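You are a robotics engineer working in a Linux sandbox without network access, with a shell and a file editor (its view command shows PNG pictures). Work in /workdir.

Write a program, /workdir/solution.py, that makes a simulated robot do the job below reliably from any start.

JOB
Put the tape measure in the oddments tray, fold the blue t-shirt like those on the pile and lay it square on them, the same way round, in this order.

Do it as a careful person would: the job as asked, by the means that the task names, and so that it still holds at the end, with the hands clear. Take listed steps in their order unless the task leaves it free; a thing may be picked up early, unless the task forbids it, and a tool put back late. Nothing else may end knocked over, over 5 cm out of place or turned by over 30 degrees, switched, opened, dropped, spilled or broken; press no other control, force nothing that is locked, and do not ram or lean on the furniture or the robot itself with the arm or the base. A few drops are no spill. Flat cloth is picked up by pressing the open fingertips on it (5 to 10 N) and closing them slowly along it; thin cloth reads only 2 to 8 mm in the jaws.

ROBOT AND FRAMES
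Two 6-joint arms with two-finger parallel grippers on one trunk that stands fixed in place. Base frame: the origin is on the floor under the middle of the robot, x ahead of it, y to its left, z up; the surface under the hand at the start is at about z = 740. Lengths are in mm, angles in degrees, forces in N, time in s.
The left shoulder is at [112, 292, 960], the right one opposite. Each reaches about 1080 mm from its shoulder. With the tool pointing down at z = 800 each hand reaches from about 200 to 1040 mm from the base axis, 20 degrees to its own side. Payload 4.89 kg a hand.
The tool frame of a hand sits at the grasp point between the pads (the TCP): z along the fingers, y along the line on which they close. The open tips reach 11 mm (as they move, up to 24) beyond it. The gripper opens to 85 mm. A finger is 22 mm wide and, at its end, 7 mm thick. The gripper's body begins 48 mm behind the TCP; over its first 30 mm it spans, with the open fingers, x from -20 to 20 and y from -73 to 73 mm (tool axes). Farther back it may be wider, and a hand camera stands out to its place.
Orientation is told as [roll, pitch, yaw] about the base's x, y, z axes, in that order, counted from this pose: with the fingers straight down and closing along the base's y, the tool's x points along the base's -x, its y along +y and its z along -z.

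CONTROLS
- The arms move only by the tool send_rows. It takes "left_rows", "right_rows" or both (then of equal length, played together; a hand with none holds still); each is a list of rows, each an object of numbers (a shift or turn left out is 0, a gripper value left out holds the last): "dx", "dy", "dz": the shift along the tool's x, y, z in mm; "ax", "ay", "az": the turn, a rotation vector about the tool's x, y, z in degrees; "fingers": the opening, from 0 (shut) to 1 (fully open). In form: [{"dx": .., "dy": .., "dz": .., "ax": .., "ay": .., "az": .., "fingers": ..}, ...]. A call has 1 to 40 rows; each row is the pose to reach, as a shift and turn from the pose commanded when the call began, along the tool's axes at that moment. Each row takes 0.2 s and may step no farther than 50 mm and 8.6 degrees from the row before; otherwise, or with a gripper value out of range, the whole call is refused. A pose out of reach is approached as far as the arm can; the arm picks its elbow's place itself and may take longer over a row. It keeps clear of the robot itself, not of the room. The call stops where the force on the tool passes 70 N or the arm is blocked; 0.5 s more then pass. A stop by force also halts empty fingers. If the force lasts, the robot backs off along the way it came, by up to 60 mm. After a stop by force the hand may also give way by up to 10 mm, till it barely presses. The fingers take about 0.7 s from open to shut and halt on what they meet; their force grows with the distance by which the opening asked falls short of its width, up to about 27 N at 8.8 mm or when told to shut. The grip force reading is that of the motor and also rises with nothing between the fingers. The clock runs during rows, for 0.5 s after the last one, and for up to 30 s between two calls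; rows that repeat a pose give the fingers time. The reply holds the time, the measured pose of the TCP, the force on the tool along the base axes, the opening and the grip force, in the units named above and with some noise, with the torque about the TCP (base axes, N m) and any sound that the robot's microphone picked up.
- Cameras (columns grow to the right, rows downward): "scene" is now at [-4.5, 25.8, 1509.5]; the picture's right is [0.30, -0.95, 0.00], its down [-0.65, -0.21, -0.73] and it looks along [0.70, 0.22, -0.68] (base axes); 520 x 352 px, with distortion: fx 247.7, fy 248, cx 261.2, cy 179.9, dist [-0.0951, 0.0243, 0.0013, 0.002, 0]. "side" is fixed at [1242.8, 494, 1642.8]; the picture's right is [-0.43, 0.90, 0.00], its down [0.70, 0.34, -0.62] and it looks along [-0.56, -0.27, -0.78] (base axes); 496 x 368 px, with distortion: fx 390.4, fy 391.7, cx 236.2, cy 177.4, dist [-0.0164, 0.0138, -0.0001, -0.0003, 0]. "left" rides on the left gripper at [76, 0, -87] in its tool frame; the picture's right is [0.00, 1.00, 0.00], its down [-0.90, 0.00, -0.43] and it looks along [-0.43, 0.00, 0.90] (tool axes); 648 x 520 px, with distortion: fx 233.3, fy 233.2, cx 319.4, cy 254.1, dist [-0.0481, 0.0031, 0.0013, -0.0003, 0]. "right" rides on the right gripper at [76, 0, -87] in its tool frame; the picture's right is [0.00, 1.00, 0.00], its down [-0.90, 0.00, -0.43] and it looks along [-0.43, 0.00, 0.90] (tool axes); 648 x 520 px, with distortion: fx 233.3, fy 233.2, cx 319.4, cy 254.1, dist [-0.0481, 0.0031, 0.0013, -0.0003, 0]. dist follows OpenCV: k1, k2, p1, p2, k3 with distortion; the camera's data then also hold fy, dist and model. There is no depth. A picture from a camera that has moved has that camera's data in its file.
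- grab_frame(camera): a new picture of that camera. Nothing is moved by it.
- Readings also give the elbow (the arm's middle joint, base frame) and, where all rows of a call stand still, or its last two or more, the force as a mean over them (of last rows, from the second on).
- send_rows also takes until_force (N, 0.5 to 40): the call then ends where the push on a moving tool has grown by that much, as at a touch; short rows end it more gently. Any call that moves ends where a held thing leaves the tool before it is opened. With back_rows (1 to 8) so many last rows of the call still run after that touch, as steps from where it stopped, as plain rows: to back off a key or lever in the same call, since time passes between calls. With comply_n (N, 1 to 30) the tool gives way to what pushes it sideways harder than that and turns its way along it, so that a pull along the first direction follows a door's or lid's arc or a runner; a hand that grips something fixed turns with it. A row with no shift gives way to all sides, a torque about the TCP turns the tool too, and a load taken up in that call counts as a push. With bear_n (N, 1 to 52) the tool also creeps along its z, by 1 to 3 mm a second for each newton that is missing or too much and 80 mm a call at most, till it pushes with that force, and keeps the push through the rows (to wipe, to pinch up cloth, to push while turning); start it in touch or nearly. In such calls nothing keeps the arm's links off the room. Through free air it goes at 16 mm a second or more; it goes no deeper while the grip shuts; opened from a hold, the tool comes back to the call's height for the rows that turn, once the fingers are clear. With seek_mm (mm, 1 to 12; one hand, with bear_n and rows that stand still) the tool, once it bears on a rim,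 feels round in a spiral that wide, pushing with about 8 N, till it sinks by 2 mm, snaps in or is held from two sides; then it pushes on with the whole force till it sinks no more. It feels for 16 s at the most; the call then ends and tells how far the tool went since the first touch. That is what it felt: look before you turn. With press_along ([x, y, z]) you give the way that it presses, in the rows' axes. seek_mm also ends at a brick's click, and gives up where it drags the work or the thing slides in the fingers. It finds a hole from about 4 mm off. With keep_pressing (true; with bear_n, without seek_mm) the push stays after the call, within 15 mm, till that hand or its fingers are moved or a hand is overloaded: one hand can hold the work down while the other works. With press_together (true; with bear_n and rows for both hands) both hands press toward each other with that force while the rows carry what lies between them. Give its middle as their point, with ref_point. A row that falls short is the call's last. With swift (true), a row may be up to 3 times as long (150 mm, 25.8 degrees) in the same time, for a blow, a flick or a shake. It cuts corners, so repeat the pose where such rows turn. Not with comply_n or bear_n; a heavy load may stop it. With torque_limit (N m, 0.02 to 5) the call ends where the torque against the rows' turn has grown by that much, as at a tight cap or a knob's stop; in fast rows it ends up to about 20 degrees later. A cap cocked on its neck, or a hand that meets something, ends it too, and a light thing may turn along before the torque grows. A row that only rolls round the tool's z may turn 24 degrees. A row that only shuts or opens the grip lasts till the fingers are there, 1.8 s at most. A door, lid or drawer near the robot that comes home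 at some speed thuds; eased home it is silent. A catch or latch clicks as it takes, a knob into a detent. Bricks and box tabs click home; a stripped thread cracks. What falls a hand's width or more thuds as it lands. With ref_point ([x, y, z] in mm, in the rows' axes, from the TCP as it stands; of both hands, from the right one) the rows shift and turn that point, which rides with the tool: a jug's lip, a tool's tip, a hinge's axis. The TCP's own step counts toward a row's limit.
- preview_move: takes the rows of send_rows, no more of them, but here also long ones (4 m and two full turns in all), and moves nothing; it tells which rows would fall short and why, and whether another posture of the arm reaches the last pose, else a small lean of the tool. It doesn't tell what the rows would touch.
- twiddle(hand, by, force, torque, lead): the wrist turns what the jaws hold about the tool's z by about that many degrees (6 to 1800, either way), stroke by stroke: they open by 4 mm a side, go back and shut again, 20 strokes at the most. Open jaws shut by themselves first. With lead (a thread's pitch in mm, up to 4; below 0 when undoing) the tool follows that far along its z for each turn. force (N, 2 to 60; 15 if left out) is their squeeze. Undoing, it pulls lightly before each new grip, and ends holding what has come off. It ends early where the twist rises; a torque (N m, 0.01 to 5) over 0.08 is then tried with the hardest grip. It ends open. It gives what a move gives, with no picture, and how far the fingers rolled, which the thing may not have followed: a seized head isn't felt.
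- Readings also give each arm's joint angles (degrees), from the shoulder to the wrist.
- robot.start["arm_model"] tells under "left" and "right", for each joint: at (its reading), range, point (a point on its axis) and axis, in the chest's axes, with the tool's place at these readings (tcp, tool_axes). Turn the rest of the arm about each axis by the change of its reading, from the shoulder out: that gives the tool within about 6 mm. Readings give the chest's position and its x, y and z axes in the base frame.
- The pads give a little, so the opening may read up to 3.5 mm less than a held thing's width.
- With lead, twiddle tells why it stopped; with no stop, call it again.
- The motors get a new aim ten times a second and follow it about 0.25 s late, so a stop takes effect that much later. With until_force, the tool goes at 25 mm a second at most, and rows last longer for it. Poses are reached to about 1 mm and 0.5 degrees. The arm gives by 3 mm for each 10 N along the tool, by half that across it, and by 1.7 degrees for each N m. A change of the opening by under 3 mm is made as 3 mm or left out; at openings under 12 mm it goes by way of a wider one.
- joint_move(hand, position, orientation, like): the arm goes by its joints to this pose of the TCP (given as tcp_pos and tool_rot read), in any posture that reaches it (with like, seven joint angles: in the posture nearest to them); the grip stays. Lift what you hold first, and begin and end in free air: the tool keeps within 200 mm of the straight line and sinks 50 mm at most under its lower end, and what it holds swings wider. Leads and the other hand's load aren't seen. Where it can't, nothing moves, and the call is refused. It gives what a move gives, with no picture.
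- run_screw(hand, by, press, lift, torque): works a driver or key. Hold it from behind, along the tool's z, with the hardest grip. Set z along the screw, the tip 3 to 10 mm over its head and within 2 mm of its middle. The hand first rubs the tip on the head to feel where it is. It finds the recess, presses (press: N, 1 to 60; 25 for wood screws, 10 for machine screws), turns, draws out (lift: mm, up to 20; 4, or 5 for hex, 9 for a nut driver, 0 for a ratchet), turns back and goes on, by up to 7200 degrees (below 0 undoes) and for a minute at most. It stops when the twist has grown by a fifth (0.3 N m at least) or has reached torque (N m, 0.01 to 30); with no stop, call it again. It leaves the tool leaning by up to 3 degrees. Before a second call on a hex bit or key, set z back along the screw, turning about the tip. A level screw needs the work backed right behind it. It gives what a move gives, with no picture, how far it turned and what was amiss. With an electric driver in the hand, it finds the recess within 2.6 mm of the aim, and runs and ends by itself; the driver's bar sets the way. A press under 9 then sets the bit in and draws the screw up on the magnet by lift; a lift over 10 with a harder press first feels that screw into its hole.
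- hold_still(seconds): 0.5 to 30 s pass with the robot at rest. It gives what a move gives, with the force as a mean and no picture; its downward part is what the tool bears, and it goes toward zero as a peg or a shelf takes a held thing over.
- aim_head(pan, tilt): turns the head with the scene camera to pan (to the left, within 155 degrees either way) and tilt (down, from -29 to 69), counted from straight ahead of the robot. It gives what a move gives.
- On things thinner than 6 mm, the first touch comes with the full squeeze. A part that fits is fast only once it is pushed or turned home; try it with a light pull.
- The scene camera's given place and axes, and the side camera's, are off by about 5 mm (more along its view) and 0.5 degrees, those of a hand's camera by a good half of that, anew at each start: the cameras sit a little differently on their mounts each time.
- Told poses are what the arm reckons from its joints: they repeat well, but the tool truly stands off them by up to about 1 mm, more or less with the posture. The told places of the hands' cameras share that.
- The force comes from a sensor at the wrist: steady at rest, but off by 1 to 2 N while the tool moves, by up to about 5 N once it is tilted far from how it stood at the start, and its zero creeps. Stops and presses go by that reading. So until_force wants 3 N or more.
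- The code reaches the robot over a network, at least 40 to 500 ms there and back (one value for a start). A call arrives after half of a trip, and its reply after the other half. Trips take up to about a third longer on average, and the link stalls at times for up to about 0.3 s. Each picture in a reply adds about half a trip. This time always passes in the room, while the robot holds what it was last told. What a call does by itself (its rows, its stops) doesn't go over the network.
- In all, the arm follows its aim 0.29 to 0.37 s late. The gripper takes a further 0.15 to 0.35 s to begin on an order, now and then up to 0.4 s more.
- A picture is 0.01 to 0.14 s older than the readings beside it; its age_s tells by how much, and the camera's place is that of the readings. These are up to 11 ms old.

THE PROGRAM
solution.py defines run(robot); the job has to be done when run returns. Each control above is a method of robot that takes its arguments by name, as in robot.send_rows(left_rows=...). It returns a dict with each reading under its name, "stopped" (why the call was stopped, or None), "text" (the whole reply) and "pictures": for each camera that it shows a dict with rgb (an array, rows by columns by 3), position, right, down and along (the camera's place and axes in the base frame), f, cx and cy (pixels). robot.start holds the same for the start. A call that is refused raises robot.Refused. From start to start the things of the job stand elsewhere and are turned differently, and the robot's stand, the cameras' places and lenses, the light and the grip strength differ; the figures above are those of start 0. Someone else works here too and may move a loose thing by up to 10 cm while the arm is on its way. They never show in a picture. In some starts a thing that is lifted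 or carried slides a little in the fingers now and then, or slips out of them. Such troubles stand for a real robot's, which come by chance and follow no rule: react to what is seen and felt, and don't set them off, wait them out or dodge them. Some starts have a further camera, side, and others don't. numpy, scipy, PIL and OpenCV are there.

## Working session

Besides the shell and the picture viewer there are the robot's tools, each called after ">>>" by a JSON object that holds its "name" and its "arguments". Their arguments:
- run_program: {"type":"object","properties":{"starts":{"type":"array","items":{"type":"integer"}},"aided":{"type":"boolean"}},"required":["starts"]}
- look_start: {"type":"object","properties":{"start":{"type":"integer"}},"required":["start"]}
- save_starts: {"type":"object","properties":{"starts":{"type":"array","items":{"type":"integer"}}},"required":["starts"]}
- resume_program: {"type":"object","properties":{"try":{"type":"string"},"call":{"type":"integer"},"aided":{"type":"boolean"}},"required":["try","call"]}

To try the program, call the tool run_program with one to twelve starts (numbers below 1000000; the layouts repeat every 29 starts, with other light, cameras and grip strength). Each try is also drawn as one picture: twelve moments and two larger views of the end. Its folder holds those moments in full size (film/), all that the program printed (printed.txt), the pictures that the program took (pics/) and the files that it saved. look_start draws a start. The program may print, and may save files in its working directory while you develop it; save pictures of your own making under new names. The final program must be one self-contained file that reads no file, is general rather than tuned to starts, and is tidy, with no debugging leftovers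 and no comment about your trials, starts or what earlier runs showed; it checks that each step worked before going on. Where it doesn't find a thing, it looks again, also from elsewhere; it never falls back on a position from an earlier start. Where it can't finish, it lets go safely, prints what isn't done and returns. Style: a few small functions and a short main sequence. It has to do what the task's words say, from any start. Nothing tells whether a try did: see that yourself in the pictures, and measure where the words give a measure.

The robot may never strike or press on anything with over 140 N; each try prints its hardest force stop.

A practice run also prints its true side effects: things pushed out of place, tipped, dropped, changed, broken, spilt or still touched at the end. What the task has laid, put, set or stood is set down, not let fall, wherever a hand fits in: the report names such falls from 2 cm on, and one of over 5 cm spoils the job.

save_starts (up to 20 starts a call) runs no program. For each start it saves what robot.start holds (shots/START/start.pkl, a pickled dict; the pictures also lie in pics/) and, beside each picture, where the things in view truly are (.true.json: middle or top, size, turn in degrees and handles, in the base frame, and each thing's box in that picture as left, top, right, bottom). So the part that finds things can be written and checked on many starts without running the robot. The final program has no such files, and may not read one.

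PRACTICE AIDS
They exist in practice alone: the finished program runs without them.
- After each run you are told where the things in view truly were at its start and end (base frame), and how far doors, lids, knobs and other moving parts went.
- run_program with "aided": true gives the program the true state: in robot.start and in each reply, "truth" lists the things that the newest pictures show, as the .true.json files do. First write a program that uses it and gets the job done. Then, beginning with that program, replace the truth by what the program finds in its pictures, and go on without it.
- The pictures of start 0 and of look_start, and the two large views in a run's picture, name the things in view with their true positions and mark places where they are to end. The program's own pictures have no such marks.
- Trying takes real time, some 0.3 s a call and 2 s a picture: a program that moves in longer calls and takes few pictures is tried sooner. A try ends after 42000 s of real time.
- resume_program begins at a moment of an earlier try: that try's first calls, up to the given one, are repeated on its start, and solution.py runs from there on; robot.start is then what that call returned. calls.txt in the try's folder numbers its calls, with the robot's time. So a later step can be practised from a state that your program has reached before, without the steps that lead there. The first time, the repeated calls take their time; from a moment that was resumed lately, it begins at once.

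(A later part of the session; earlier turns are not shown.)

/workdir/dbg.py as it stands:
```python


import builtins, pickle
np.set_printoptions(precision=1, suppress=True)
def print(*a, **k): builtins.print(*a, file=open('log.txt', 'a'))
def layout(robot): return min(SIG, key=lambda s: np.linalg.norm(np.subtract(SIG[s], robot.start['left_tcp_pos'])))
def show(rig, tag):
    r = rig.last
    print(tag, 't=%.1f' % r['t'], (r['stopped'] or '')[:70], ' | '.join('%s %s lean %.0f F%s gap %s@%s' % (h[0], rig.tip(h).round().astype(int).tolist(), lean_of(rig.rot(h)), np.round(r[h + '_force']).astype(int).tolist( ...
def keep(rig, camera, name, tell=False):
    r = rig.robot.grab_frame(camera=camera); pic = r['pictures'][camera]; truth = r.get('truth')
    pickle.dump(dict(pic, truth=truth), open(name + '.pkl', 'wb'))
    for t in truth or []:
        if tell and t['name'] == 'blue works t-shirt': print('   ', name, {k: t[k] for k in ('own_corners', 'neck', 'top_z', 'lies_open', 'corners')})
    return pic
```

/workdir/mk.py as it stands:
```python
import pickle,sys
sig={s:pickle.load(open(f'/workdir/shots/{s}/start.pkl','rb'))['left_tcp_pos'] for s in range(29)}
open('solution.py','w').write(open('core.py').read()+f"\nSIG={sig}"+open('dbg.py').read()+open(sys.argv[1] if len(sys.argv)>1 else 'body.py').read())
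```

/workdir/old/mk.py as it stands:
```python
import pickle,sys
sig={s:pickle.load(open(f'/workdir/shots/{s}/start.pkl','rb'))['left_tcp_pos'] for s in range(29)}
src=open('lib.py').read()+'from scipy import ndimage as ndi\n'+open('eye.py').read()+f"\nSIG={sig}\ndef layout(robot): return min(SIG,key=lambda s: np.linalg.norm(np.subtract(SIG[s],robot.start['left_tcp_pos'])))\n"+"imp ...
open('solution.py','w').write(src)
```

```bash
cd /workdir; ls; wc -l core.py body.py dbg.py mk.py; cat core.py
```

```text
arms.py
body.py
core.py
dbg.py
eye.py
fake.py
grips.py
lay.py
lib.py
m
mk.py
old
pics
pics.py
piles.pkl
runs
sheet.py
short.py
shots
solution.py
start0
tab.py
tmp1.py
v
  283 core.py
  182 body.py
   15 dbg.py
    3 mk.py
  483 total
import cv2
import numpy as np
from scipy import ndimage as ndi
from scipy.spatial.transform import Rotation, Slerp

HANDS = ('left', 'right')
SIDE = {'left': 1, 'right': -1}
ARM_BASE = {'left': np.array([60., 420., 960.]), 'right': np.array([60., -420., 960.])}
DOWN = np.diag([-1., 1., -1.])
UP = np.array([0., 0., 1.])
TIP = 24.                   # from the TCP to the shut fingertips
TABLE = 740.
PILE_TOP = 779.


class Trouble(Exception):
    """A step has not worked."""


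# ---------------------------------------------------------------- geometry

def unit(v):
    return v / np.linalg.norm(v, axis=-1, keepdims=True)


def heading(degrees):
    return np.array([np.cos(np.radians(degrees)), np.sin(np.radians(degrees)), 0.])


def angle_of(v):
    return np.degrees(np.arctan2(v[1], v[0]))


def point(x, y, height=0.):
    return np.array([x, y, TABLE + height])


def tipped(toward, degrees):
    """Rotation that leans downward fingers toward a heading."""
    return Rotation.from_rotvec(np.multiply.outer(np.radians(degrees), heading(toward - 90))).as_matrix()


def tool(yaw=0., lean=0., toward=None):
    upright = Rotation.from_euler('z', yaw, degrees=True).as_matrix() @ DOWN
    return tipped(yaw if toward is None else toward, lean) @ upright


def bearing(hand, tip):
    return angle_of(tip - ARM_BASE[hand])


def spare_reach(hand, tip, along):
    """By how much the arm is short of straight with its fingers pointing `along` (one direction a row)."""
    wrist = tip - (TIP + 242) * along - ARM_BASE[hand]
    swing = np.arctan2(wrist[:, 1], wrist[:, 0]) + SIDE[hand] * np.arcsin(134 / np.hypot(*wrist.T[:2]).clip(134))
    out = np.stack([np.cos(swing), np.sin(swing), 0 * swing], 1)
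    knuckle = wrist - 100 * unit(np.cross(along, np.cross(UP, out)))
    return 816 - np.hypot((knuckle * out).sum(1), knuckle[:, 2])


def in_reach(hand, tip, rot, toward=None, spare=10.):
    """The attitude `rot`, leaned outward just enough for the arm to get there."""
    toward = bearing(hand, tip) if toward is None else toward
    rots = tipped(toward, np.arange(0, 90, .5)) @ rot
    return rots[np.argmax(np.minimum(spare_reach(hand, tip, rots[:, :, 2]), spare))]


def lean_of(rot):
    return np.degrees(np.arccos(min(1., -rot[2, 2])))


# ---------------------------------------------------------------- the robot

class Rig:
    """The robot and its latest readings. A pose is a pair: fingertip point, rotation matrix."""

    def __init__(self, robot):
        self.robot, self.last = robot, robot.start

    def rot(self, hand):
        return Rotation.from_euler('xyz', self.last[hand + '_tool_rot'], degrees=True).as_matrix() @ DOWN

    def tip(self, hand):
        return np.array(self.last[hand + '_tcp_pos']) + TIP * self.rot(hand)[:, 2]

    def gap(self, hand):
        return self.last[hand + '_finger_gap']

    def squeeze(self, hand):
        return self.last[hand + '_grasp_force']

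    def look(self, camera):
        return self.robot.grab_frame(camera=camera)['pictures'][camera]

    def jaws(self, hands, openings, **options):
        rows = [{'fingers': float(opening)} for opening in openings]
        self.last = self.robot.send_rows(**{hand + '_rows': rows for hand in hands}, **options)

    def path(self, ways, speed):
        """Poses 0.2 s apart; the hands pass their n-th way points together."""
        tips = {h: np.array([self.tip(h)] + [tip for tip, _ in way]) for h, way in ways.items()}
        rots = {h: Rotation.from_matrix([self.rot(h)] + [rot for _, rot in way]) for h, way in ways.items()}
        knots = np.arange(len(next(iter(tips.values()))))
        fine = np.linspace(0, knots[-1], 12 * knots[-1] + 1)
        cost = 1e-6
        for h in ways:
            tips[h] = np.stack([np.interp(fine, knots, axis) for axis in tips[h].T], 1)
            rots[h] = Rotation.from_matrix([in_reach(h, tip, rot, spare=min(10., 40 * t - 10)) for t, tip, rot
                                            in zip(fine, tips[h], Slerp(knots, rots[h])(fine).as_matrix())])
            turns = np.degrees((rots[h][:-1].inv() * rots[h][1:]).magnitude())
            steps = np.linalg.norm(np.diff(tips[h], axis=0), axis=1)
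            cost = np.maximum(cost, np.maximum(steps / speed, turns / 8.))
        clock = np.r_[0, np.cumsum(cost)]
        pace = np.ones(int(np.ceil(clock[-1])))
        if len(pace) > 1:
            pace = np.r_[1 / 3, 2 / 3, pace[2:], 2 / 3, 1 / 3]
        times = np.minimum(np.cumsum(pace) / pace.sum() * clock[-1], clock[-1])
        return {h: list(zip(np.stack([np.interp(times, clock, axis) for axis in tips[h].T], 1),
                            Slerp(clock, rots[h])(times).as_matrix())) for h in ways}

    def move(self, ways, speed=45., fingers=None, rest=0, **options):
        """Leads each hand of `ways` through its poses. Tells whether it got there without a stop."""
        paths = {h: path + path[-1:] * rest for h, path in self.path(ways, speed).items()}
        origin = {h: (self.tip(h), self.rot(h)) for h in paths}
        for first in range(0, len(next(iter(paths.values()))), 40):
            rows = {}
            for h, path in paths.items():
                opening = fingers[h] if isinstance(fingers, dict) else fingers
                rows[h + '_rows'] = [row(origin[h], pose, opening) for pose in path[first:first + 40]]
                origin[h] = path[first:first + 40][-1]
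            self.last = self.robot.send_rows(**rows, **options)
            if self.last['stopped']:
                return False
        return True


def row(origin, pose, fingers):
    (tip0, rot0), (tip, rot) = origin, pose
    shift = rot0.T @ (tip - TIP * rot[:, 2] - tip0 + TIP * rot0[:, 2])
    turn = Rotation.from_matrix(rot0.T @ rot).as_rotvec(degrees=True)
    values = dict(zip(('dx', 'dy', 'dz', 'ax', 'ay', 'az'), map(float, [*shift, *turn])))
    return values if fingers is None else dict(values, fingers=float(fingers))


# ---------------------------------------------------------------- pictures

CELL = 2.
XS, YS = np.meshgrid(np.arange(480, 1300, CELL), np.arange(-480, 960, CELL), indexing='ij')


def project(picture, points):
    offset = points - picture['position']
    depth = offset @ picture['along']
    x, y = (offset @ picture[axis] / np.maximum(depth, 1e-3) for axis in ('right', 'down'))
    k1, k2, p1, p2, k3 = picture['dist']
    r = x * x + y * y
    radial = 1 + r * (k1 + r * (k2 + r * k3))
    u = picture['f'] * (x * radial + 2 * p1 * x * y + p2 * (r + 2 * x * x)) + picture['cx']
    v = picture['fy'] * (y * radial + p1 * (r + 2 * y * y) + 2 * p2 * x * y) + picture['cy']
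    return [np.where((depth < 1) | (r > 5), -1e4, c).astype(np.float32) for c in (u, v)]


def chart(picture, z):
    """The picture laid onto the level plane z; black where that is out of view."""
    u, v = project(picture, np.stack([XS, YS, np.full_like(XS, z)], -1))
    return cv2.remap(cv2.GaussianBlur(picture['rgb'].astype(np.float32), (0, 0), .6), u, v, cv2.INTER_LINEAR)


def disc(mm):
    return cv2.getStructuringElement(cv2.MORPH_ELLIPSE, (int(mm / CELL) | 1,) * 2)


def opened(mask, mm):
    return cv2.morphologyEx(mask.astype(np.uint8), cv2.MORPH_OPEN, disc(mm)) > 0


def closed(mask, mm):
    return cv2.morphologyEx(mask.astype(np.uint8), cv2.MORPH_CLOSE, disc(mm)) > 0


def spots(mask):
    return np.stack([XS[mask], YS[mask]], 1)


def blobs(mask, least):
    """The connected parts of more than `least` square mm, largest first."""
    labels, count = ndi.label(mask)
    areas = ndi.sum(mask, labels, range(1, count + 1)) * CELL ** 2
    return [labels == i + 1 for i in np.argsort(-areas) if areas[i] > least]


def blueness(image):
    return (image[..., 2] - image[..., 0]) / (image[..., 2] + image[..., 0] + 8)


def cloth(image):
    return opened(ndi.binary_fill_holes((blueness(image) > .1) & (image[..., 2] > 1.08 * image[..., 1])), 8)


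def table_top(image):
    """The table's outline and its colour."""
    tone = blueness(image)
    warm = (image[..., 0] > image[..., 1]) & (tone < -.06) & (image[..., 0] > 50)
    wood = np.median(tone[warm & (XS > 650) & (abs(YS - 300) < 450)])
    top = np.zeros(tone.shape, np.uint8)
    for part in blobs(opened(warm & (tone < wood * .7), 14), 1e4)[:1]:
        cv2.fillConvexPoly(top, cv2.convexHull(cv2.findNonZero(part.astype(np.uint8))), 1)
    return top > 0, wood


def find_edge(picture):
    """x of the table's near edge."""
    top, _ = table_top(chart(picture, TABLE))
    return np.median(XS[top[:, abs(YS[0] - 300) < 200].argmax(0), 0]) + 2


def find_tape(picture, z):
    """The foot of the tape measure, if it stands at the height z."""
    image = chart(picture, z + 11)
    yellow = (blueness(image) < -.42) & (image[..., 1] > .55 * image[..., 0]) & (image[..., 0] > 50)
    for part in blobs(opened(ndi.binary_fill_holes(yellow), 30), 1500):
        if part.sum() * CELL ** 2 < 6000:
            return np.r_[spots(part).mean(0), z]
    return None


def find_tray(picture):
    """Middle and turn of the tray."""
    image = chart(picture, TABLE + 12)
    top, wood = table_top(image)
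    tone = blueness(image)
    grey = top & (XS < 1100) & (tone > wood * .62) & (tone < .08) & ~ndi.binary_dilation(cloth(image), disc(20))
    for part in blobs(opened(ndi.binary_fill_holes(closed(grey, 10)), 50), 7000):
        _, size, _ = cv2.minAreaRect(spots(part).astype(np.float32))
        if 85 < min(size) and max(size) < 150 and np.median(image[part]) > .3 * np.median(image[top]):
            turn = cv2.minAreaRect(spots(ndi.binary_dilation(part, disc(24)) & grey).astype(np.float32))[2]
            return np.r_[spots(part).mean(0), TABLE], (turn + 45) % 90 - 45
    return None


def find_pile(picture):
    """Middle of the pile's top, and the heading of its collars."""
    parts = blobs(cloth(chart(picture, 760.)) & (XS > 560), 4e4)
    middle, _, turn = cv2.minAreaRect(spots(min(parts, key=lambda part: YS[part].mean())).astype(np.float32))
    turn = (turn + 45) % 90 - 45
    return np.r_[middle, PILE_TOP] + 7 * heading(turn), turn


def find_hem_corners(picture):
    """For each hand a hem corner of the loose shirt, and the heading of the side seam from it."""
    parts = blobs(cloth(chart(picture, TABLE + 2)) & (XS > 560), 4e4)
    shirt = spots(max(parts, key=lambda part: YS[part].mean()))
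    hull = cv2.convexHull(shirt.astype(np.float32))[:, 0]
    apart = np.linalg.norm(hull[:, None] - hull[None], axis=2)
    ends = sorted(hull[list(np.unravel_index(apart.argmax(), apart.shape))], key=lambda end: -end[1])
    corners = {}
    for hand, end in zip(HANDS, ends):
        inward = shirt[np.linalg.norm(shirt - end, axis=1) < 55].mean(0) - end
        corners[hand] = np.r_[end - 5 * unit(inward), TABLE], angle_of(inward) + 45 * SIDE[hand]
    return corners


def find_print(picture, z):
    """Middle and heading of the white lettering on the cloth nearest to the camera, or None."""
    image = chart(picture, z)
    blue = cloth(image)
    if not blue.any():
        return None
    red, _, bright = np.median(image[blue], 0)
    white = ndi.binary_erosion(blue, disc(12)) & (image[..., 0] > red + .45 * bright) & (image[..., 2] > 1.15 * bright)
    boxes = [cv2.minAreaRect(spots(part).astype(np.float32)) for part in blobs(closed(white, 20), 800)]
    for middle, size, turn in sorted(boxes, key=lambda box: np.linalg.norm(box[0] - picture['position'][:2])):
        if 100 < max(size) < 160:
            return np.r_[middle, z], (turn + 45) % 90 - 45
    return None


def cloth_spots(picture, z, inside):
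    """The points of the largest piece of cloth within the mask `inside`."""
    parts = blobs(cloth(chart(picture, z)) & inside, 5000)
    if not parts:
        raise Trouble('the t-shirt is not where it was laid')
    return spots(parts[0])
```

```bash
cd /workdir; cat body.py; cat dbg.py; cat mk.py
```

```text
STARTS=[0,1,2,4,5,7,9,11,14,18,10,23]
#       close   hem-s  g   G yaw, opening, force, dz, pull
VARS=[ ('fast', 38, 280,  25, .7, 9, 10, 8), ('tiny', 38, 280, -20, .55, 9, 15, 8), ('short', 28, 285, 25, .42, 9, 20, 8), ('tiny', 48, 270, 25, .7, 6, 0, 15),
       ('fast', 28, 285, -20, .55, 6, 15, 15), ('ramp', 38, 275, 25, .7, 6, 10, 3), ('ramp', 38, 275, -20, .9, 9, 0, 8), ('short', 48, 270, 25, .55, 9, 25, 8),
       ('tiny', 28, 275, -20, .7, 9, 10, 15), ('ramp', 28, 285, 25, .42, 9, 20, 15), ('fast', 38, 275, -20, .42, 6, 20, 8), ('short', 38, 280, 0, .7, 9, 10, 3)]
SURVEY = {'left': [(point(680, 420, 390), tool(0, 18))], 'right': [(point(680, -120, 390), tool(0, 18))]}


def touching(rot):
    """How far the middle of the fingertips is over a surface that their edge touches."""
    return 11 * np.hypot(*rot[:2, 2]) * UP


def on_pile(pile, spot, margin=0.):
    offset = spot - pile[0]
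    return abs(offset @ heading(pile[1])) < 186 + margin and abs(offset @ heading(pile[1] + 90)) < 140 + margin


def spot_tape(picture, pile):
    tape = find_tape(picture, PILE_TOP)
    return tape if tape is not None and on_pile(pile, tape) else find_tape(picture, TABLE)


def take_tape(rig, hand, tape, pile):
    rot = in_reach(hand, tape + 60 * UP, tool(bearing(hand, tape)))
    if not rig.move({hand: [(tape + 130 * UP, rot)]}, fingers=1):
        return None
    seen = spot_tape(keep(rig, hand, 'tape_' + hand), pile); print('tape', tape, seen)
    if seen is None or np.linalg.norm(seen - tape) > 25:
        return None
    if not rig.move({hand: [(seen + 55 * UP, rot), (seen + 30 * UP, rot)]}):
        return None
    if not rig.move({hand: [(seen + 2 * UP + touching(rot), rot)]}, speed=8, until_force=5):
        show(rig, 'bump'); return None
    rig.jaws([hand], [0]); show(rig, 'grip')
    return rig.tip(hand) - seen if 45 < rig.gap(hand) < 62 else None


def set_down(rig, hand, tip, rot):
    if not rig.move({hand: [(np.r_[tip[:2], max(tip[2] + 40, 825)], rot), (tip + 34 * UP, rot)]}):
        return False
    rig.move({hand: [(tip - 6 * UP, rot)]}, speed=8, until_force=4); show(rig, 'set')
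    if rig.gap(hand) < 45 or rig.tip(hand)[2] > tip[2] + 10:
        return False
    rig.jaws([hand], [.78])
    return True


def carry_tape(rig, tape, tray, pile):
    far = lean_of(in_reach('left', tape + 60 * UP, tool(bearing('left', tape)))) > 26
    hand = 'right' if far else 'left'
    if not far:
        rig.move({'right': [(point(640, -330, 360), tool(0, 10))]})
    hold = take_tape(rig, hand, tape, pile)
    if hold is None:
        return hand
    rot = rig.rot(hand); lifted = np.r_[rig.tip(hand)[:2], 825]
    if far:
        if rig.move({hand: [(lifted, rot)]}):
            set_down(rig, hand, pile[0] - 110 * heading(pile[1]) + 70 * heading(pile[1] + 90) + hold, rot)
        return hand
    for _ in range(3):
        turn = tool(tray[1] + 45 - bearing(hand, tape)) @ DOWN
        if not rig.move({hand: [(lifted, rig.rot(hand)), (tray[0] + [60, -90, 130], turn @ rot)]}):
            show(rig, 'lost'); break
        seen = find_tray(keep(rig, hand, 'tray')); print('tray', tray, seen)
        tray = seen or tray
        turn = tool(tray[1] + 45 - bearing(hand, tape)) @ DOWN
        if set_down(rig, hand, tray[0] + 4 * UP + turn @ hold, turn @ rot) or rig.gap(hand) < 45:
            break
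        lifted = np.r_[rig.tip(hand)[:2], 825]
    return hand


def stow_tape(rig):
    for n in range(7):
        rig.move(SURVEY, fingers=1)
        left, right = keep(rig, 'left', 's%d_left' % n), keep(rig, 'right', 's%d_right' % n)
        pile = find_pile(right); seen = find_tray(left); tray = seen or tray
        tape = spot_tape(left, pile)
        if tape is None or tape[1] < 150:
            tape = spot_tape(right, pile)
        print('survey', 'tape', tape, 'tray', seen, 'pile', pile)
        if tape is None:
            continue
        if np.linalg.norm(tape - tray[0]) < 32:
            return left, pile, tray
        hand = carry_tape(rig, tape, tray, pile)
        rig.move({hand: [(rig.tip(hand) + 110 * UP, rig.rot(hand))]})
    raise Trouble('tape')


def pinch(rig, poses, close, opening={'left': .42, 'right': .42}, force=6):
    rig.move({h: [(tip + 100 * UP, rot), (tip + 25 * UP, rot), (tip + 5 * UP + touching(rot), rot)] for h, (tip, rot) in poses.items()}, fingers=opening)
    show(rig, 'down'); rows = {}
    for h in poses:
        op = opening[h]
        if close == 'ramp': rows[h + '_rows'] = [dict(fingers=float(f), dx=.3 * (i % 2 + 1)) for i, f in enumerate([op] * 3 + list(np.linspace(op, .16, 8)[1:]) + [.02] * 3)]
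        else: rows[h + '_rows'] = [dict(fingers=f) for f in {'fast': [op, op, op, 0], 'tiny': [op, op, op, .02, 0], 'short': [op, op, op, .02]}[close]]
    rig.last = rig.robot.send_rows(**rows, bear_n=force); show(rig, 'pinch')
    if close in ('ramp', 'short'): rig.jaws(poses, [0]); show(rig, 'shut')
    weak = [h for h in poses if rig.squeeze(h) < 15]
    if weak: rig.jaws(weak, [.02, 0]); show(rig, 'again')


def let_go(rig, opening=.4):
    rig.jaws(HANDS, [opening])
    return {h: [(rig.tip(h) - 25 * rig.rot(h)[:, 2] + 45 * UP, rig.rot(h))] for h in HANDS}


def run(robot):
    rig = Rig(robot); close, inset, g, g_yaw, g_open, g_force, dz, pull = var = VARS[STARTS.index(layout(robot))]; print('variant', var)
    left, pile, tray = stow_tape(rig); pc, py = pile; PU, PL = heading(py), heading(py + 90)
    edge = find_edge(left); side = pc + 143 * PL + np.linspace(-186, 160, 30)[:, None] * PU; pile_left = side[side[:, 0] < edge + 380, 1].max()
    poses = {}
    for h, (corner, yaw) in find_hem_corners(left).items():
        tip = corner - 27 * SIDE[h] * heading(yaw + 90) + 14 * heading(yaw)
        poses[h] = tip, in_reach(h, tip + 25 * UP, tool(yaw), yaw)
    pinch(rig, poses, close)
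    cy = max(pile_left + 245, side[np.argmin(abs(side[:, 0] - edge - 350)), 1] + 255); print('edge', edge, 'cy', cy)
    yaws = {'left': 0, 'right': 0}
    def across(way, span, y):
        return {h: [(point(x, y + SIDE[h] * span / 2, z), tool(yaws[h], lean, 0)) for x, z, lean in way] for h in HANDS}
    x0 = edge - 20
    ways = across([(800, 340, 25), (720, 620, 42), (x0 + 20, 690, 45), (x0, 690, 45)], 450, cy)
    rig.move({h: [(poses[h][0] + 60 * UP, poses[h][1])] + ways[h] for h in HANDS}, rest=2); show(rig, 'hang')
    way = [(x0, 655, 45), (edge + 110, 590, 45)]; height = 325
    for n in range(3):
        rig.move(across(way + [(edge + 378, height, 45)], 450, cy), speed=40); way = []
        collar = np.percentile(cloth_spots(keep(rig, 'scene', 'b_scene'), TABLE + 3, (abs(YS - cy) < 110) & (XS < edge + 250))[:, 0], .3); print('collar', height, collar - edge)
        if collar > edge + 6 or n == 2: break
        height += np.clip(edge + 26 - collar, 25, 50)
    show(rig, 'turn'); keep(rig, 'side', 'b', 1)
    xh = collar + inset + 11
    rig.move(across([(edge + 378, 275, 45), (xh + 135, 130, 25), (xh, 16, 20)], 450, cy), speed=42); show(rig, 'hem')
    up = let_go(rig)
    rig.move({h: up[h] + [(point(edge + 220, cy + SIDE[h] * 150, 300), tool(0, 22))] for h in HANDS})
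    views = {h: keep(rig, h, 'c_' + h) for h in HANDS}; keep(rig, 'side', 'c', 1)
    shirt = cloth_spots(views['left'], TABLE + 12, (XS > edge - 20) & (XS < edge + 480) & (YS > cy - 230))
    band = lambda y: shirt[abs(shirt[:, 1] - y) < 12, 0]
    far = {h: band(cy + SIDE[h] * 195).max() for h in HANDS}
    rim = shirt[abs(shirt[:, 0] - far['left'] + 35) < 15, 1].max(); print('fold', far, 'left rim', rim - cy)
    poses = {}
    for h in HANDS:
        tip = point(far[h] - 16, cy + SIDE[h] * 217, 2); yaws[h] = 0 if h == 'left' else 25
        poses[h] = tip, in_reach(h, tip + 25 * UP, tool(yaws[h]), yaws[h])
        if lean_of(poses[h][1]) > 25:
            yaws[h] = -138; poses[h] = tip, in_reach(h, tip + 25 * UP, tool(-138), 38)
    pinch(rig, poses, close)
    line = pile_left + 78; c2 = line - 141; xf = edge + 20; span = 426
    top = across([(edge + 300, 200, 30), (edge + 330, 430, 45)], span, cy)
    x1 = min(xf + 460, 60 + np.sqrt(1068 ** 2 - (420 - c2 - span / 2) ** 2), 60 + np.sqrt(1068 ** 2 - (420 + c2 - span / 2) ** 2)); print('x1', x1, xf, c2)
    way = across([(x1, 440, 45)], span, c2)
    rig.move({h: [(poses[h][0] + [-10, 0, 60], poses[h][1])] + top[h] + way[h] for h in HANDS}, rest=2); show(rig, 'fhang'); keep(rig, 'side', 'd', 1); keep(rig, 'scene', 'd_scene')
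    way = across([(x1, 405, 45), (x1 - 40, 320, 45), (xf + 120, 128, 25), (xf, 18, 20)], span, c2)
    for h in HANDS:
        if on_pile(pile, way[h][-1][0], 25): way[h][-1][0][2] += 39
    rig.move(way, speed=40); show(rig, 'flipped')
    up = let_go(rig)
    rig.move({h: up[h] + [(point(xf + 95, c2 + y, 330), tool(0, 20))] for h, y in zip(HANDS, (280, -10))})
    views = {h: keep(rig, h, 'e_' + h) for h in HANDS}; keep(rig, 'side', 'e', 1)
    shirt = cloth_spots(views['left'], TABLE + 8, (XS > edge - 30) & (XS < edge + 560)); near = band(line).min()
    mark, turn = find_print(views['right'], PILE_TOP + 3) or (point(near + 170, c2), 0)
    print('near', near, 'far', band(line).max() - near, 'rim', shirt[abs(shirt[:, 0] - near - 60) < 12, 1].max() - c2, 'print', mark[:2] - [near, c2], turn)
    F = point(max(near + 20, edge + 14), line, 2); G = point(near + g, max(mark[1] + 140 + (near + g - mark[0]) * np.radians(turn) * .7, line - 25), 2)
    RF, RG = tool(-10, 18), in_reach('right', G + 25 * UP, tool(g_yaw, 10, 25), 25)
    rig.move({'left': [(point(F[0], F[1] + 110, 200), RF)], 'right': [(point(G[0] - 30, G[1] - 90, 200), RG)]})
    pinch(rig, {'left': (F, RF), 'right': (G, RG)}, close, {'left': .42, 'right': g_open}, g_force); keep(rig, 'right', 'f_right')
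    span = np.linalg.norm(G - F) + pull; u = -186 + F[0] - near + 4
    def along(way):
        return {'left': [(pc + u * PU + l * PL + z * UP, tool(py - 10, 25 + lean / 2.4, py - 55)) for l, z, lean in way],
                'right': [(pc + (u + span) * PU + l * PL + (z + dz * min(z / 300, 1)) * UP, tool(py + g_yaw, lean, py + 63)) for l, z, lean in way]}
    way = along([(70, 300, 32), (49, 505, 37)])
    rig.move({'left': [(F + [0, -10, 70], RF)] + way['left'], 'right': [(G + [0, -10, 70], RG)] + way['right']}, rest=3); show(rig, 'line')
    keep(rig, 'side', 'g', 1); keep(rig, 'scene', 'g_scene'); keep(rig, 'left', 'g_left')
    rig.move(along([(49, 465, 37), (-140, 280, 37)]), speed=35); show(rig, 'half'); keep(rig, 'side', 'h', 1); keep(rig, 'scene', 'h_scene')
    rig.move(along([(0, 140, 26), (130, 22, 12)]), speed=35); show(rig, 'landed'); keep(rig, 'side', 'k', 1)
    up = let_go(rig, .35)
    rig.move({'left': up['left'] + [(point(pc[0] - 150, pc[1] + 330, 320), tool(-20, 18))], 'right': up['right'] + [(point(pc[0] - 70, pc[1], 380), tool(0, 12))]}); show(rig, 'end')
    keep(rig, 'side', 'm', 1); keep(rig, 'left', 'm_left'); keep(rig, 'right', 'm_right'); keep(rig, 'scene', 'm_scene')


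import builtins, pickle
np.set_printoptions(precision=1, suppress=True)
def print(*a, **k): builtins.print(*a, file=open('log.txt', 'a'))
def layout(robot): return min(SIG, key=lambda s: np.linalg.norm(np.subtract(SIG[s], robot.start['left_tcp_pos'])))
def show(rig, tag):
    r = rig.last
    print(tag, 't=%.1f' % r['t'], (r['stopped'] or '')[:70], ' | '.join('%s %s lean %.0f F%s gap %s@%s' % (h[0], rig.tip(h).round().astype(int).tolist(), lean_of(rig.rot(h)), np.round(r[h + '_force']).astype(int).tolist(), r[h + '_finger_gap'], r[h + '_grasp_force']) for h in HANDS))
def keep(rig, camera, name, tell=False):
    r = rig.robot.grab_frame(camera=camera); pic = r['pictures'][camera]; truth = r.get('truth')
    pickle.dump(dict(pic, truth=truth), open(name + '.pkl', 'wb'))
    for t in truth or []:
        if tell and t['name'] == 'blue works t-shirt': print('   ', name, {k: t[k] for k in ('own_corners', 'neck', 'top_z', 'lies_open', 'corners')})
    return pic
import pickle,sys
sig={s:pickle.load(open(f'/workdir/shots/{s}/start.pkl','rb'))['left_tcp_pos'] for s in range(29)}
open('solution.py','w').write(open('core.py').read()+f"\nSIG={sig}"+open('dbg.py').read()+open(sys.argv[1] if len(sys.argv)>1 else 'body.py').read())
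```

View /workdir/start0/pics/000_side.png

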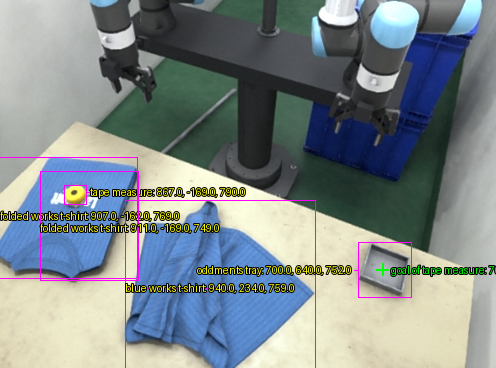

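```bash
cd /workdir; cat pics.py; cat tab.py; cat grips.py; cat fake.py; ls runs; ls runs/008_9; cat runs/008_9/log.txt; cat shots/0/pics/000_side.true.json
```

```text
import pickle,numpy as np,os,sys,cv2
from lib import *
from sheet import sheet
run=sys.argv[1]; names=sys.argv[2].split(','); cols=int(sys.argv[3]); scale=float(sys.argv[4]); ims=[]
for s in sys.argv[5:]:
    for n in names:
        top=n.startswith('^'); f=f'runs/{run}_start{s}/{n.lstrip("^")}.pkl'
        if not os.path.exists(f): im=np.zeros((10,10,3),np.uint8)
        else:
            p=pickle.load(open(f,'rb')); kw=dict(x=(550,1150),y=(-350,750),mm=1.8)
            if n.startswith('^^'): kw=dict(x=(580,1180),y=(-400,200),mm=1.25)
            im=grid(topview(p,775 if n.startswith('^^') else 748,**kw),**kw) if top else p['rgb'].copy()
            cv2.putText(im,f'{s} {n}',(40,20),0,.6,(255,255,0),2)
        ims.append(im)
sheet(ims,cols,'v/t.png',scale)
import sys,re,pickle,numpy as np
run=sys.argv[1]; tags=sys.argv[2].split(',')
for s in sys.argv[3:]:
    out=[]
    for l in open(f'runs/{run}_start{s}/log.txt'):
        w=l.split()
        if w[0] not in tags: continue
        if '{' in l and 'own_corners' in l:
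            d=eval(l[l.index('{'):]); f=lambda p:'%d,%d,%d'%tuple(p); out.append(w[0]+' hem '+' '.join(map(f,d['own_corners'][:2]))+' slv '+' '.join(map(f,d['own_corners'][2:]))+' neck '+f(d['neck'])+' top %d'%d['top_z'])
        elif 'gap' in l and 'g' in sys.argv[0]+tags[0]: out.append(w[0]+' '+' '.join(re.findall(r'gap (\S+)',l))+(' STOP' if 'stopped' in l else ''))
        else: out.append(re.sub(r'np.float64|lean |\.0\b|(?<=\.\d)\d+','',l.strip()).replace(', ',','))
    print(s,('; ' if tags[0]=='g' else '\n   ').join(out))
import re,sys
for s in sys.argv[2:]:
    out=[];t=0
    for l in open(f'runs/{sys.argv[1]}_start{s}/log.txt'):
        m=re.match(r'(\w+) t=([\d.]+)',l)
        if l.startswith('variant'): out.append(l.strip()[9:16])
        if m:
            g=' '.join('%s@%.0f'%(a,float(x)) for a,x in re.findall(r'gap ([\d.]+)@([\d.]+)',l))
            if m.group(1) in('pinch','again','shut','eased'): out.append('%s%.1f(%s)'%(m.group(1)[0].replace('p','\n   p'),float(m.group(2))-t,g))
            if m.group(1) in('hang','fhang','line'): out.append('-> '+g+(' STOP' if 'stopped' in l else ''))
            t=float(m.group(2))
    print(s,*out)
"""kinematic stand-in for the robot, to catch slips in the code before a slow try"""
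import pickle, json, glob, sys, os, numpy as np
from scipy.spatial.transform import Rotation as Rot
import arms, traceback
from lib import DOWN, slack
class Refused(Exception): pass
class Fake:
    Refused=Refused
    def __init__(s,n):
        s.start=pickle.load(open(f'/workdir/shots/{n}/start.pkl','rb'))
        s.start['truth']=[t for f in glob.glob(f'/workdir/shots/{n}/pics/*.true.json') for t in json.load(open(f))['things']]
        s.start['truth']+=[dict(name='folded works t-shirt',centre=[850,-150,760],yaw=-90)]; s.start['truth']+=[dict(name='oddments tray',centre=[700,690,750])]; s.r=dict(s.start); s.t=0; s.n=n; s.k=0
    def send_rows(s,**k):
        r=dict(s.r); n=0; tr={}
        for h in ('left','right'):
            rows=k.get(h+'_rows')
            if not rows: continue
            assert 1<=len(rows)<=40; assert n in (0,len(rows)); n=len(rows)
            p0=np.array(r[h+'_tcp_pos']); R0=Rot.from_euler('xyz',r[h+'_tool_rot'],degrees=True).as_matrix()@DOWN; p,R=p0,R0
            for w in rows:
                q=p0+R0@[w.get(a,0) for a in('dx','dy','dz')]; Q=R0@Rot.from_rotvec([w.get(a,0) for a in('ax','ay','az')],degrees=True).as_matrix()
                m=3 if k.get('swift') else 1
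                assert np.linalg.norm(q-p)<=50*m,('step',np.linalg.norm(q-p)); assert np.degrees(Rot.from_matrix(R.T@Q).magnitude())<=8.6*m
                p,R=q,Q; tr.setdefault(h,[]).append((p,R))
                if 'fingers' in w: assert 0<=w['fingers']<=1; r[h+'_finger_gap']=max(4.4,85*w['fingers']) if w['fingers'] or r[h+'_finger_gap']<80 else 54
            r[h+'_tcp_pos']=list(map(float,p.round(1))); r[h+'_tool_rot']=list(map(float,Rot.from_matrix(R@DOWN).as_euler('xyz',degrees=True).round(1)))
        s.k+=1; now={h:(np.array(r[h+'_tcp_pos']),Rot.from_euler('xyz',r[h+'_tool_rot'],degrees=True).as_matrix()@DOWN) for h in('left','right')}
        c=min(arms.clearance(*[tr[h][i] if h in tr else now[h] for h in('left','right')]) for i in range(n)); sl=min((round(slack(h,*w)),h) for h in tr for w in tr[h]); lo=min(arms.lowest(h,*w) for h in tr for w in tr[h])
        q7=max(abs(arms.roll(h,*w)) for h in tr for w in tr[h])
        if q7>168 or c[0]<35 or sl[0]<3 or lo[0]<783: print('  start',s.n,'call',s.k,'line',[f.lineno for f in traceback.extract_stack() if f.name=='run'],'clear',c,'slack',sl,'low',lo,'q7',round(q7))
        s.t+=n*.2+.7; r['t']=s.t; s.r=r; return r
    def grab_frame(s,camera):
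        s.t+=.2; r=dict(s.r); name=sys._getframe(1).f_locals.get('name') or ''
        f=f'/workdir/runs/006_start{s.n}/'+({'s0_left':'s_left','s0_right':'s_right','tape_left':'s_right','tape_right':'s_right','tray':'s_left'}.get(name) or ('t_'+camera if name[0]=='s' else 'none'))+'.pkl'
        if os.path.exists(f): 
            p=pickle.load(open(f,'rb'))
            if name[:2] in('s1','s2'):
                p=pickle.load(open(f.replace('/t_','/s_'),'rb')); import core; im=p['rgb']; y=core.blueness(im.astype(float))<-.4; import cv2; im[cv2.dilate(y.astype(np.uint8),np.ones((5,5)))>0]=(70,110,190)
                u,v=core.project(p,core.find_tray(pickle.load(open(f'/workdir/runs/006_start{s.n}/s_left.pkl','rb')))[0]+[0,0,11]); cv2.circle(im,(int(u),int(v)),13,(230,200,20),-1)
        else:
            p=dict(position=np.array([850,200,3000.]),right=np.array([0,-1,0.]),down=np.array([-1,0,0.]),along=np.array([0,0,-1.]),f=1130,fy=1130,cx=400,cy=300,dist=[0]*5); im=np.zeros((600,800,3),np.uint8)+np.uint8([200,180,140])
            x=np.array([s.r[h+'_tcp_pos'] for h in('left','right')]); cy=x[:,1].mean()-(135 if name[0]=='e' else 0); x0=x[0,0]-{'c':200,'b':360}.get(name[0],110)
            im[int(300-(x0+362-850)/2):int(300-(x0-850)/2),int(400-(cy+243-200)/2):int(400-(cy-243-200)/2)]=(70,110,190); p['rgb']=im
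        r['pictures']={camera:p}; r['truth']=p.get('truth')
        return r
    def aim_head(s,**k): s.t+=1; return dict(s.r)
    def hold_still(s,seconds): s.t+=seconds; return dict(s.r)
if __name__=='__main__':
    import solution; os.makedirs('/tmp/fk',exist_ok=True); os.chdir('/tmp/fk')
    for n in sys.argv[1:]: f=Fake(int(n)); solution.run(f); print(n,'t',round(f.t))
003_start0
004_start1
004_start5
005_start0
005_start1
005_start11
005_start14
005_start18
005_start2
005_start3
005_start4
005_start5
005_start7
005_start8
005_start9
006_start0
006_start1
006_start11
006_start14
006_start18
006_start2
006_start3
006_start4
006_start5
006_start7
006_start8
006_start9
007_start0
007_start1
007_start10
007_start11
007_start14
007_start18
007_start2
007_start23
007_start4
007_start5
007_start7
007_start9
008_start0
008_start1
008_start10
008_start11
008_start14
008_start18
008_start2
008_start23
008_start4
008_start5
008_start7
008_start9
{"time_s": 0.0, "things": [{"name": "tape measure", "centre": [867.0, -169.0, 790.0], "size": [54.0, 54.0, 22.0], "yaw": -124.0, "tilt": 0, "foot_top_z": [779.0, 801.0], "box": [64, 185, 86, 204]}, {"name": "oddments tray", "top": [700.0, 640.0, 744.0], "size": [88.0, 88.0], "yaw": -90.0}, {"name": "blue works t-shirt", "centre": [940.0, 234.0, 759.0], "corners": [[1083.0, 390.0, 744.0], [830.0, 503.0, 742.0], [713.0, 151.0, 762.0], [952.0, 81.0, 741.0]], "top_z": 804.0, "own_corners": [[830.0, 503.0, 742.0], [837.0, 32.0, 742.0], [1053.0, 230.0, 775.0], [1056.0, 219.0, 769.0]], "lies_open": 0.34, "neck": [709.0, 161.0, 757.0], "box": [125, 200, 315, 373]}, {"name": "oddments tray", "centre": [700.0, 640.0, 752.0], "size": [100.0, 100.0, 25.0], "yaw": -90.0, "tilt": 0, "foot_top_z": [740.0, 765.0], "box": [358, 242, 411, 297]}, {"name":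 "folded works t-shirt", "centre": [907.0, -162.0, 769.0], "size": [286.0, 372.0, 20.0], "yaw": -72.0, "tilt": 0, "foot_top_z": [760.0, 779.0], "box": [-5, 157, 137, 278]}, {"name": "folded works t-shirt", "centre": [911.0, -169.0, 749.0], "size": [286.0, 372.0, 20.0], "yaw": -75.0, "tilt": 0, "foot_top_z": [736.0, 762.0], "box": [40, 171, 138, 280]}]}ls: cannot access 'runs/008_9': No such file or directory
cat: runs/008_9/log.txt: No such file or directory
```

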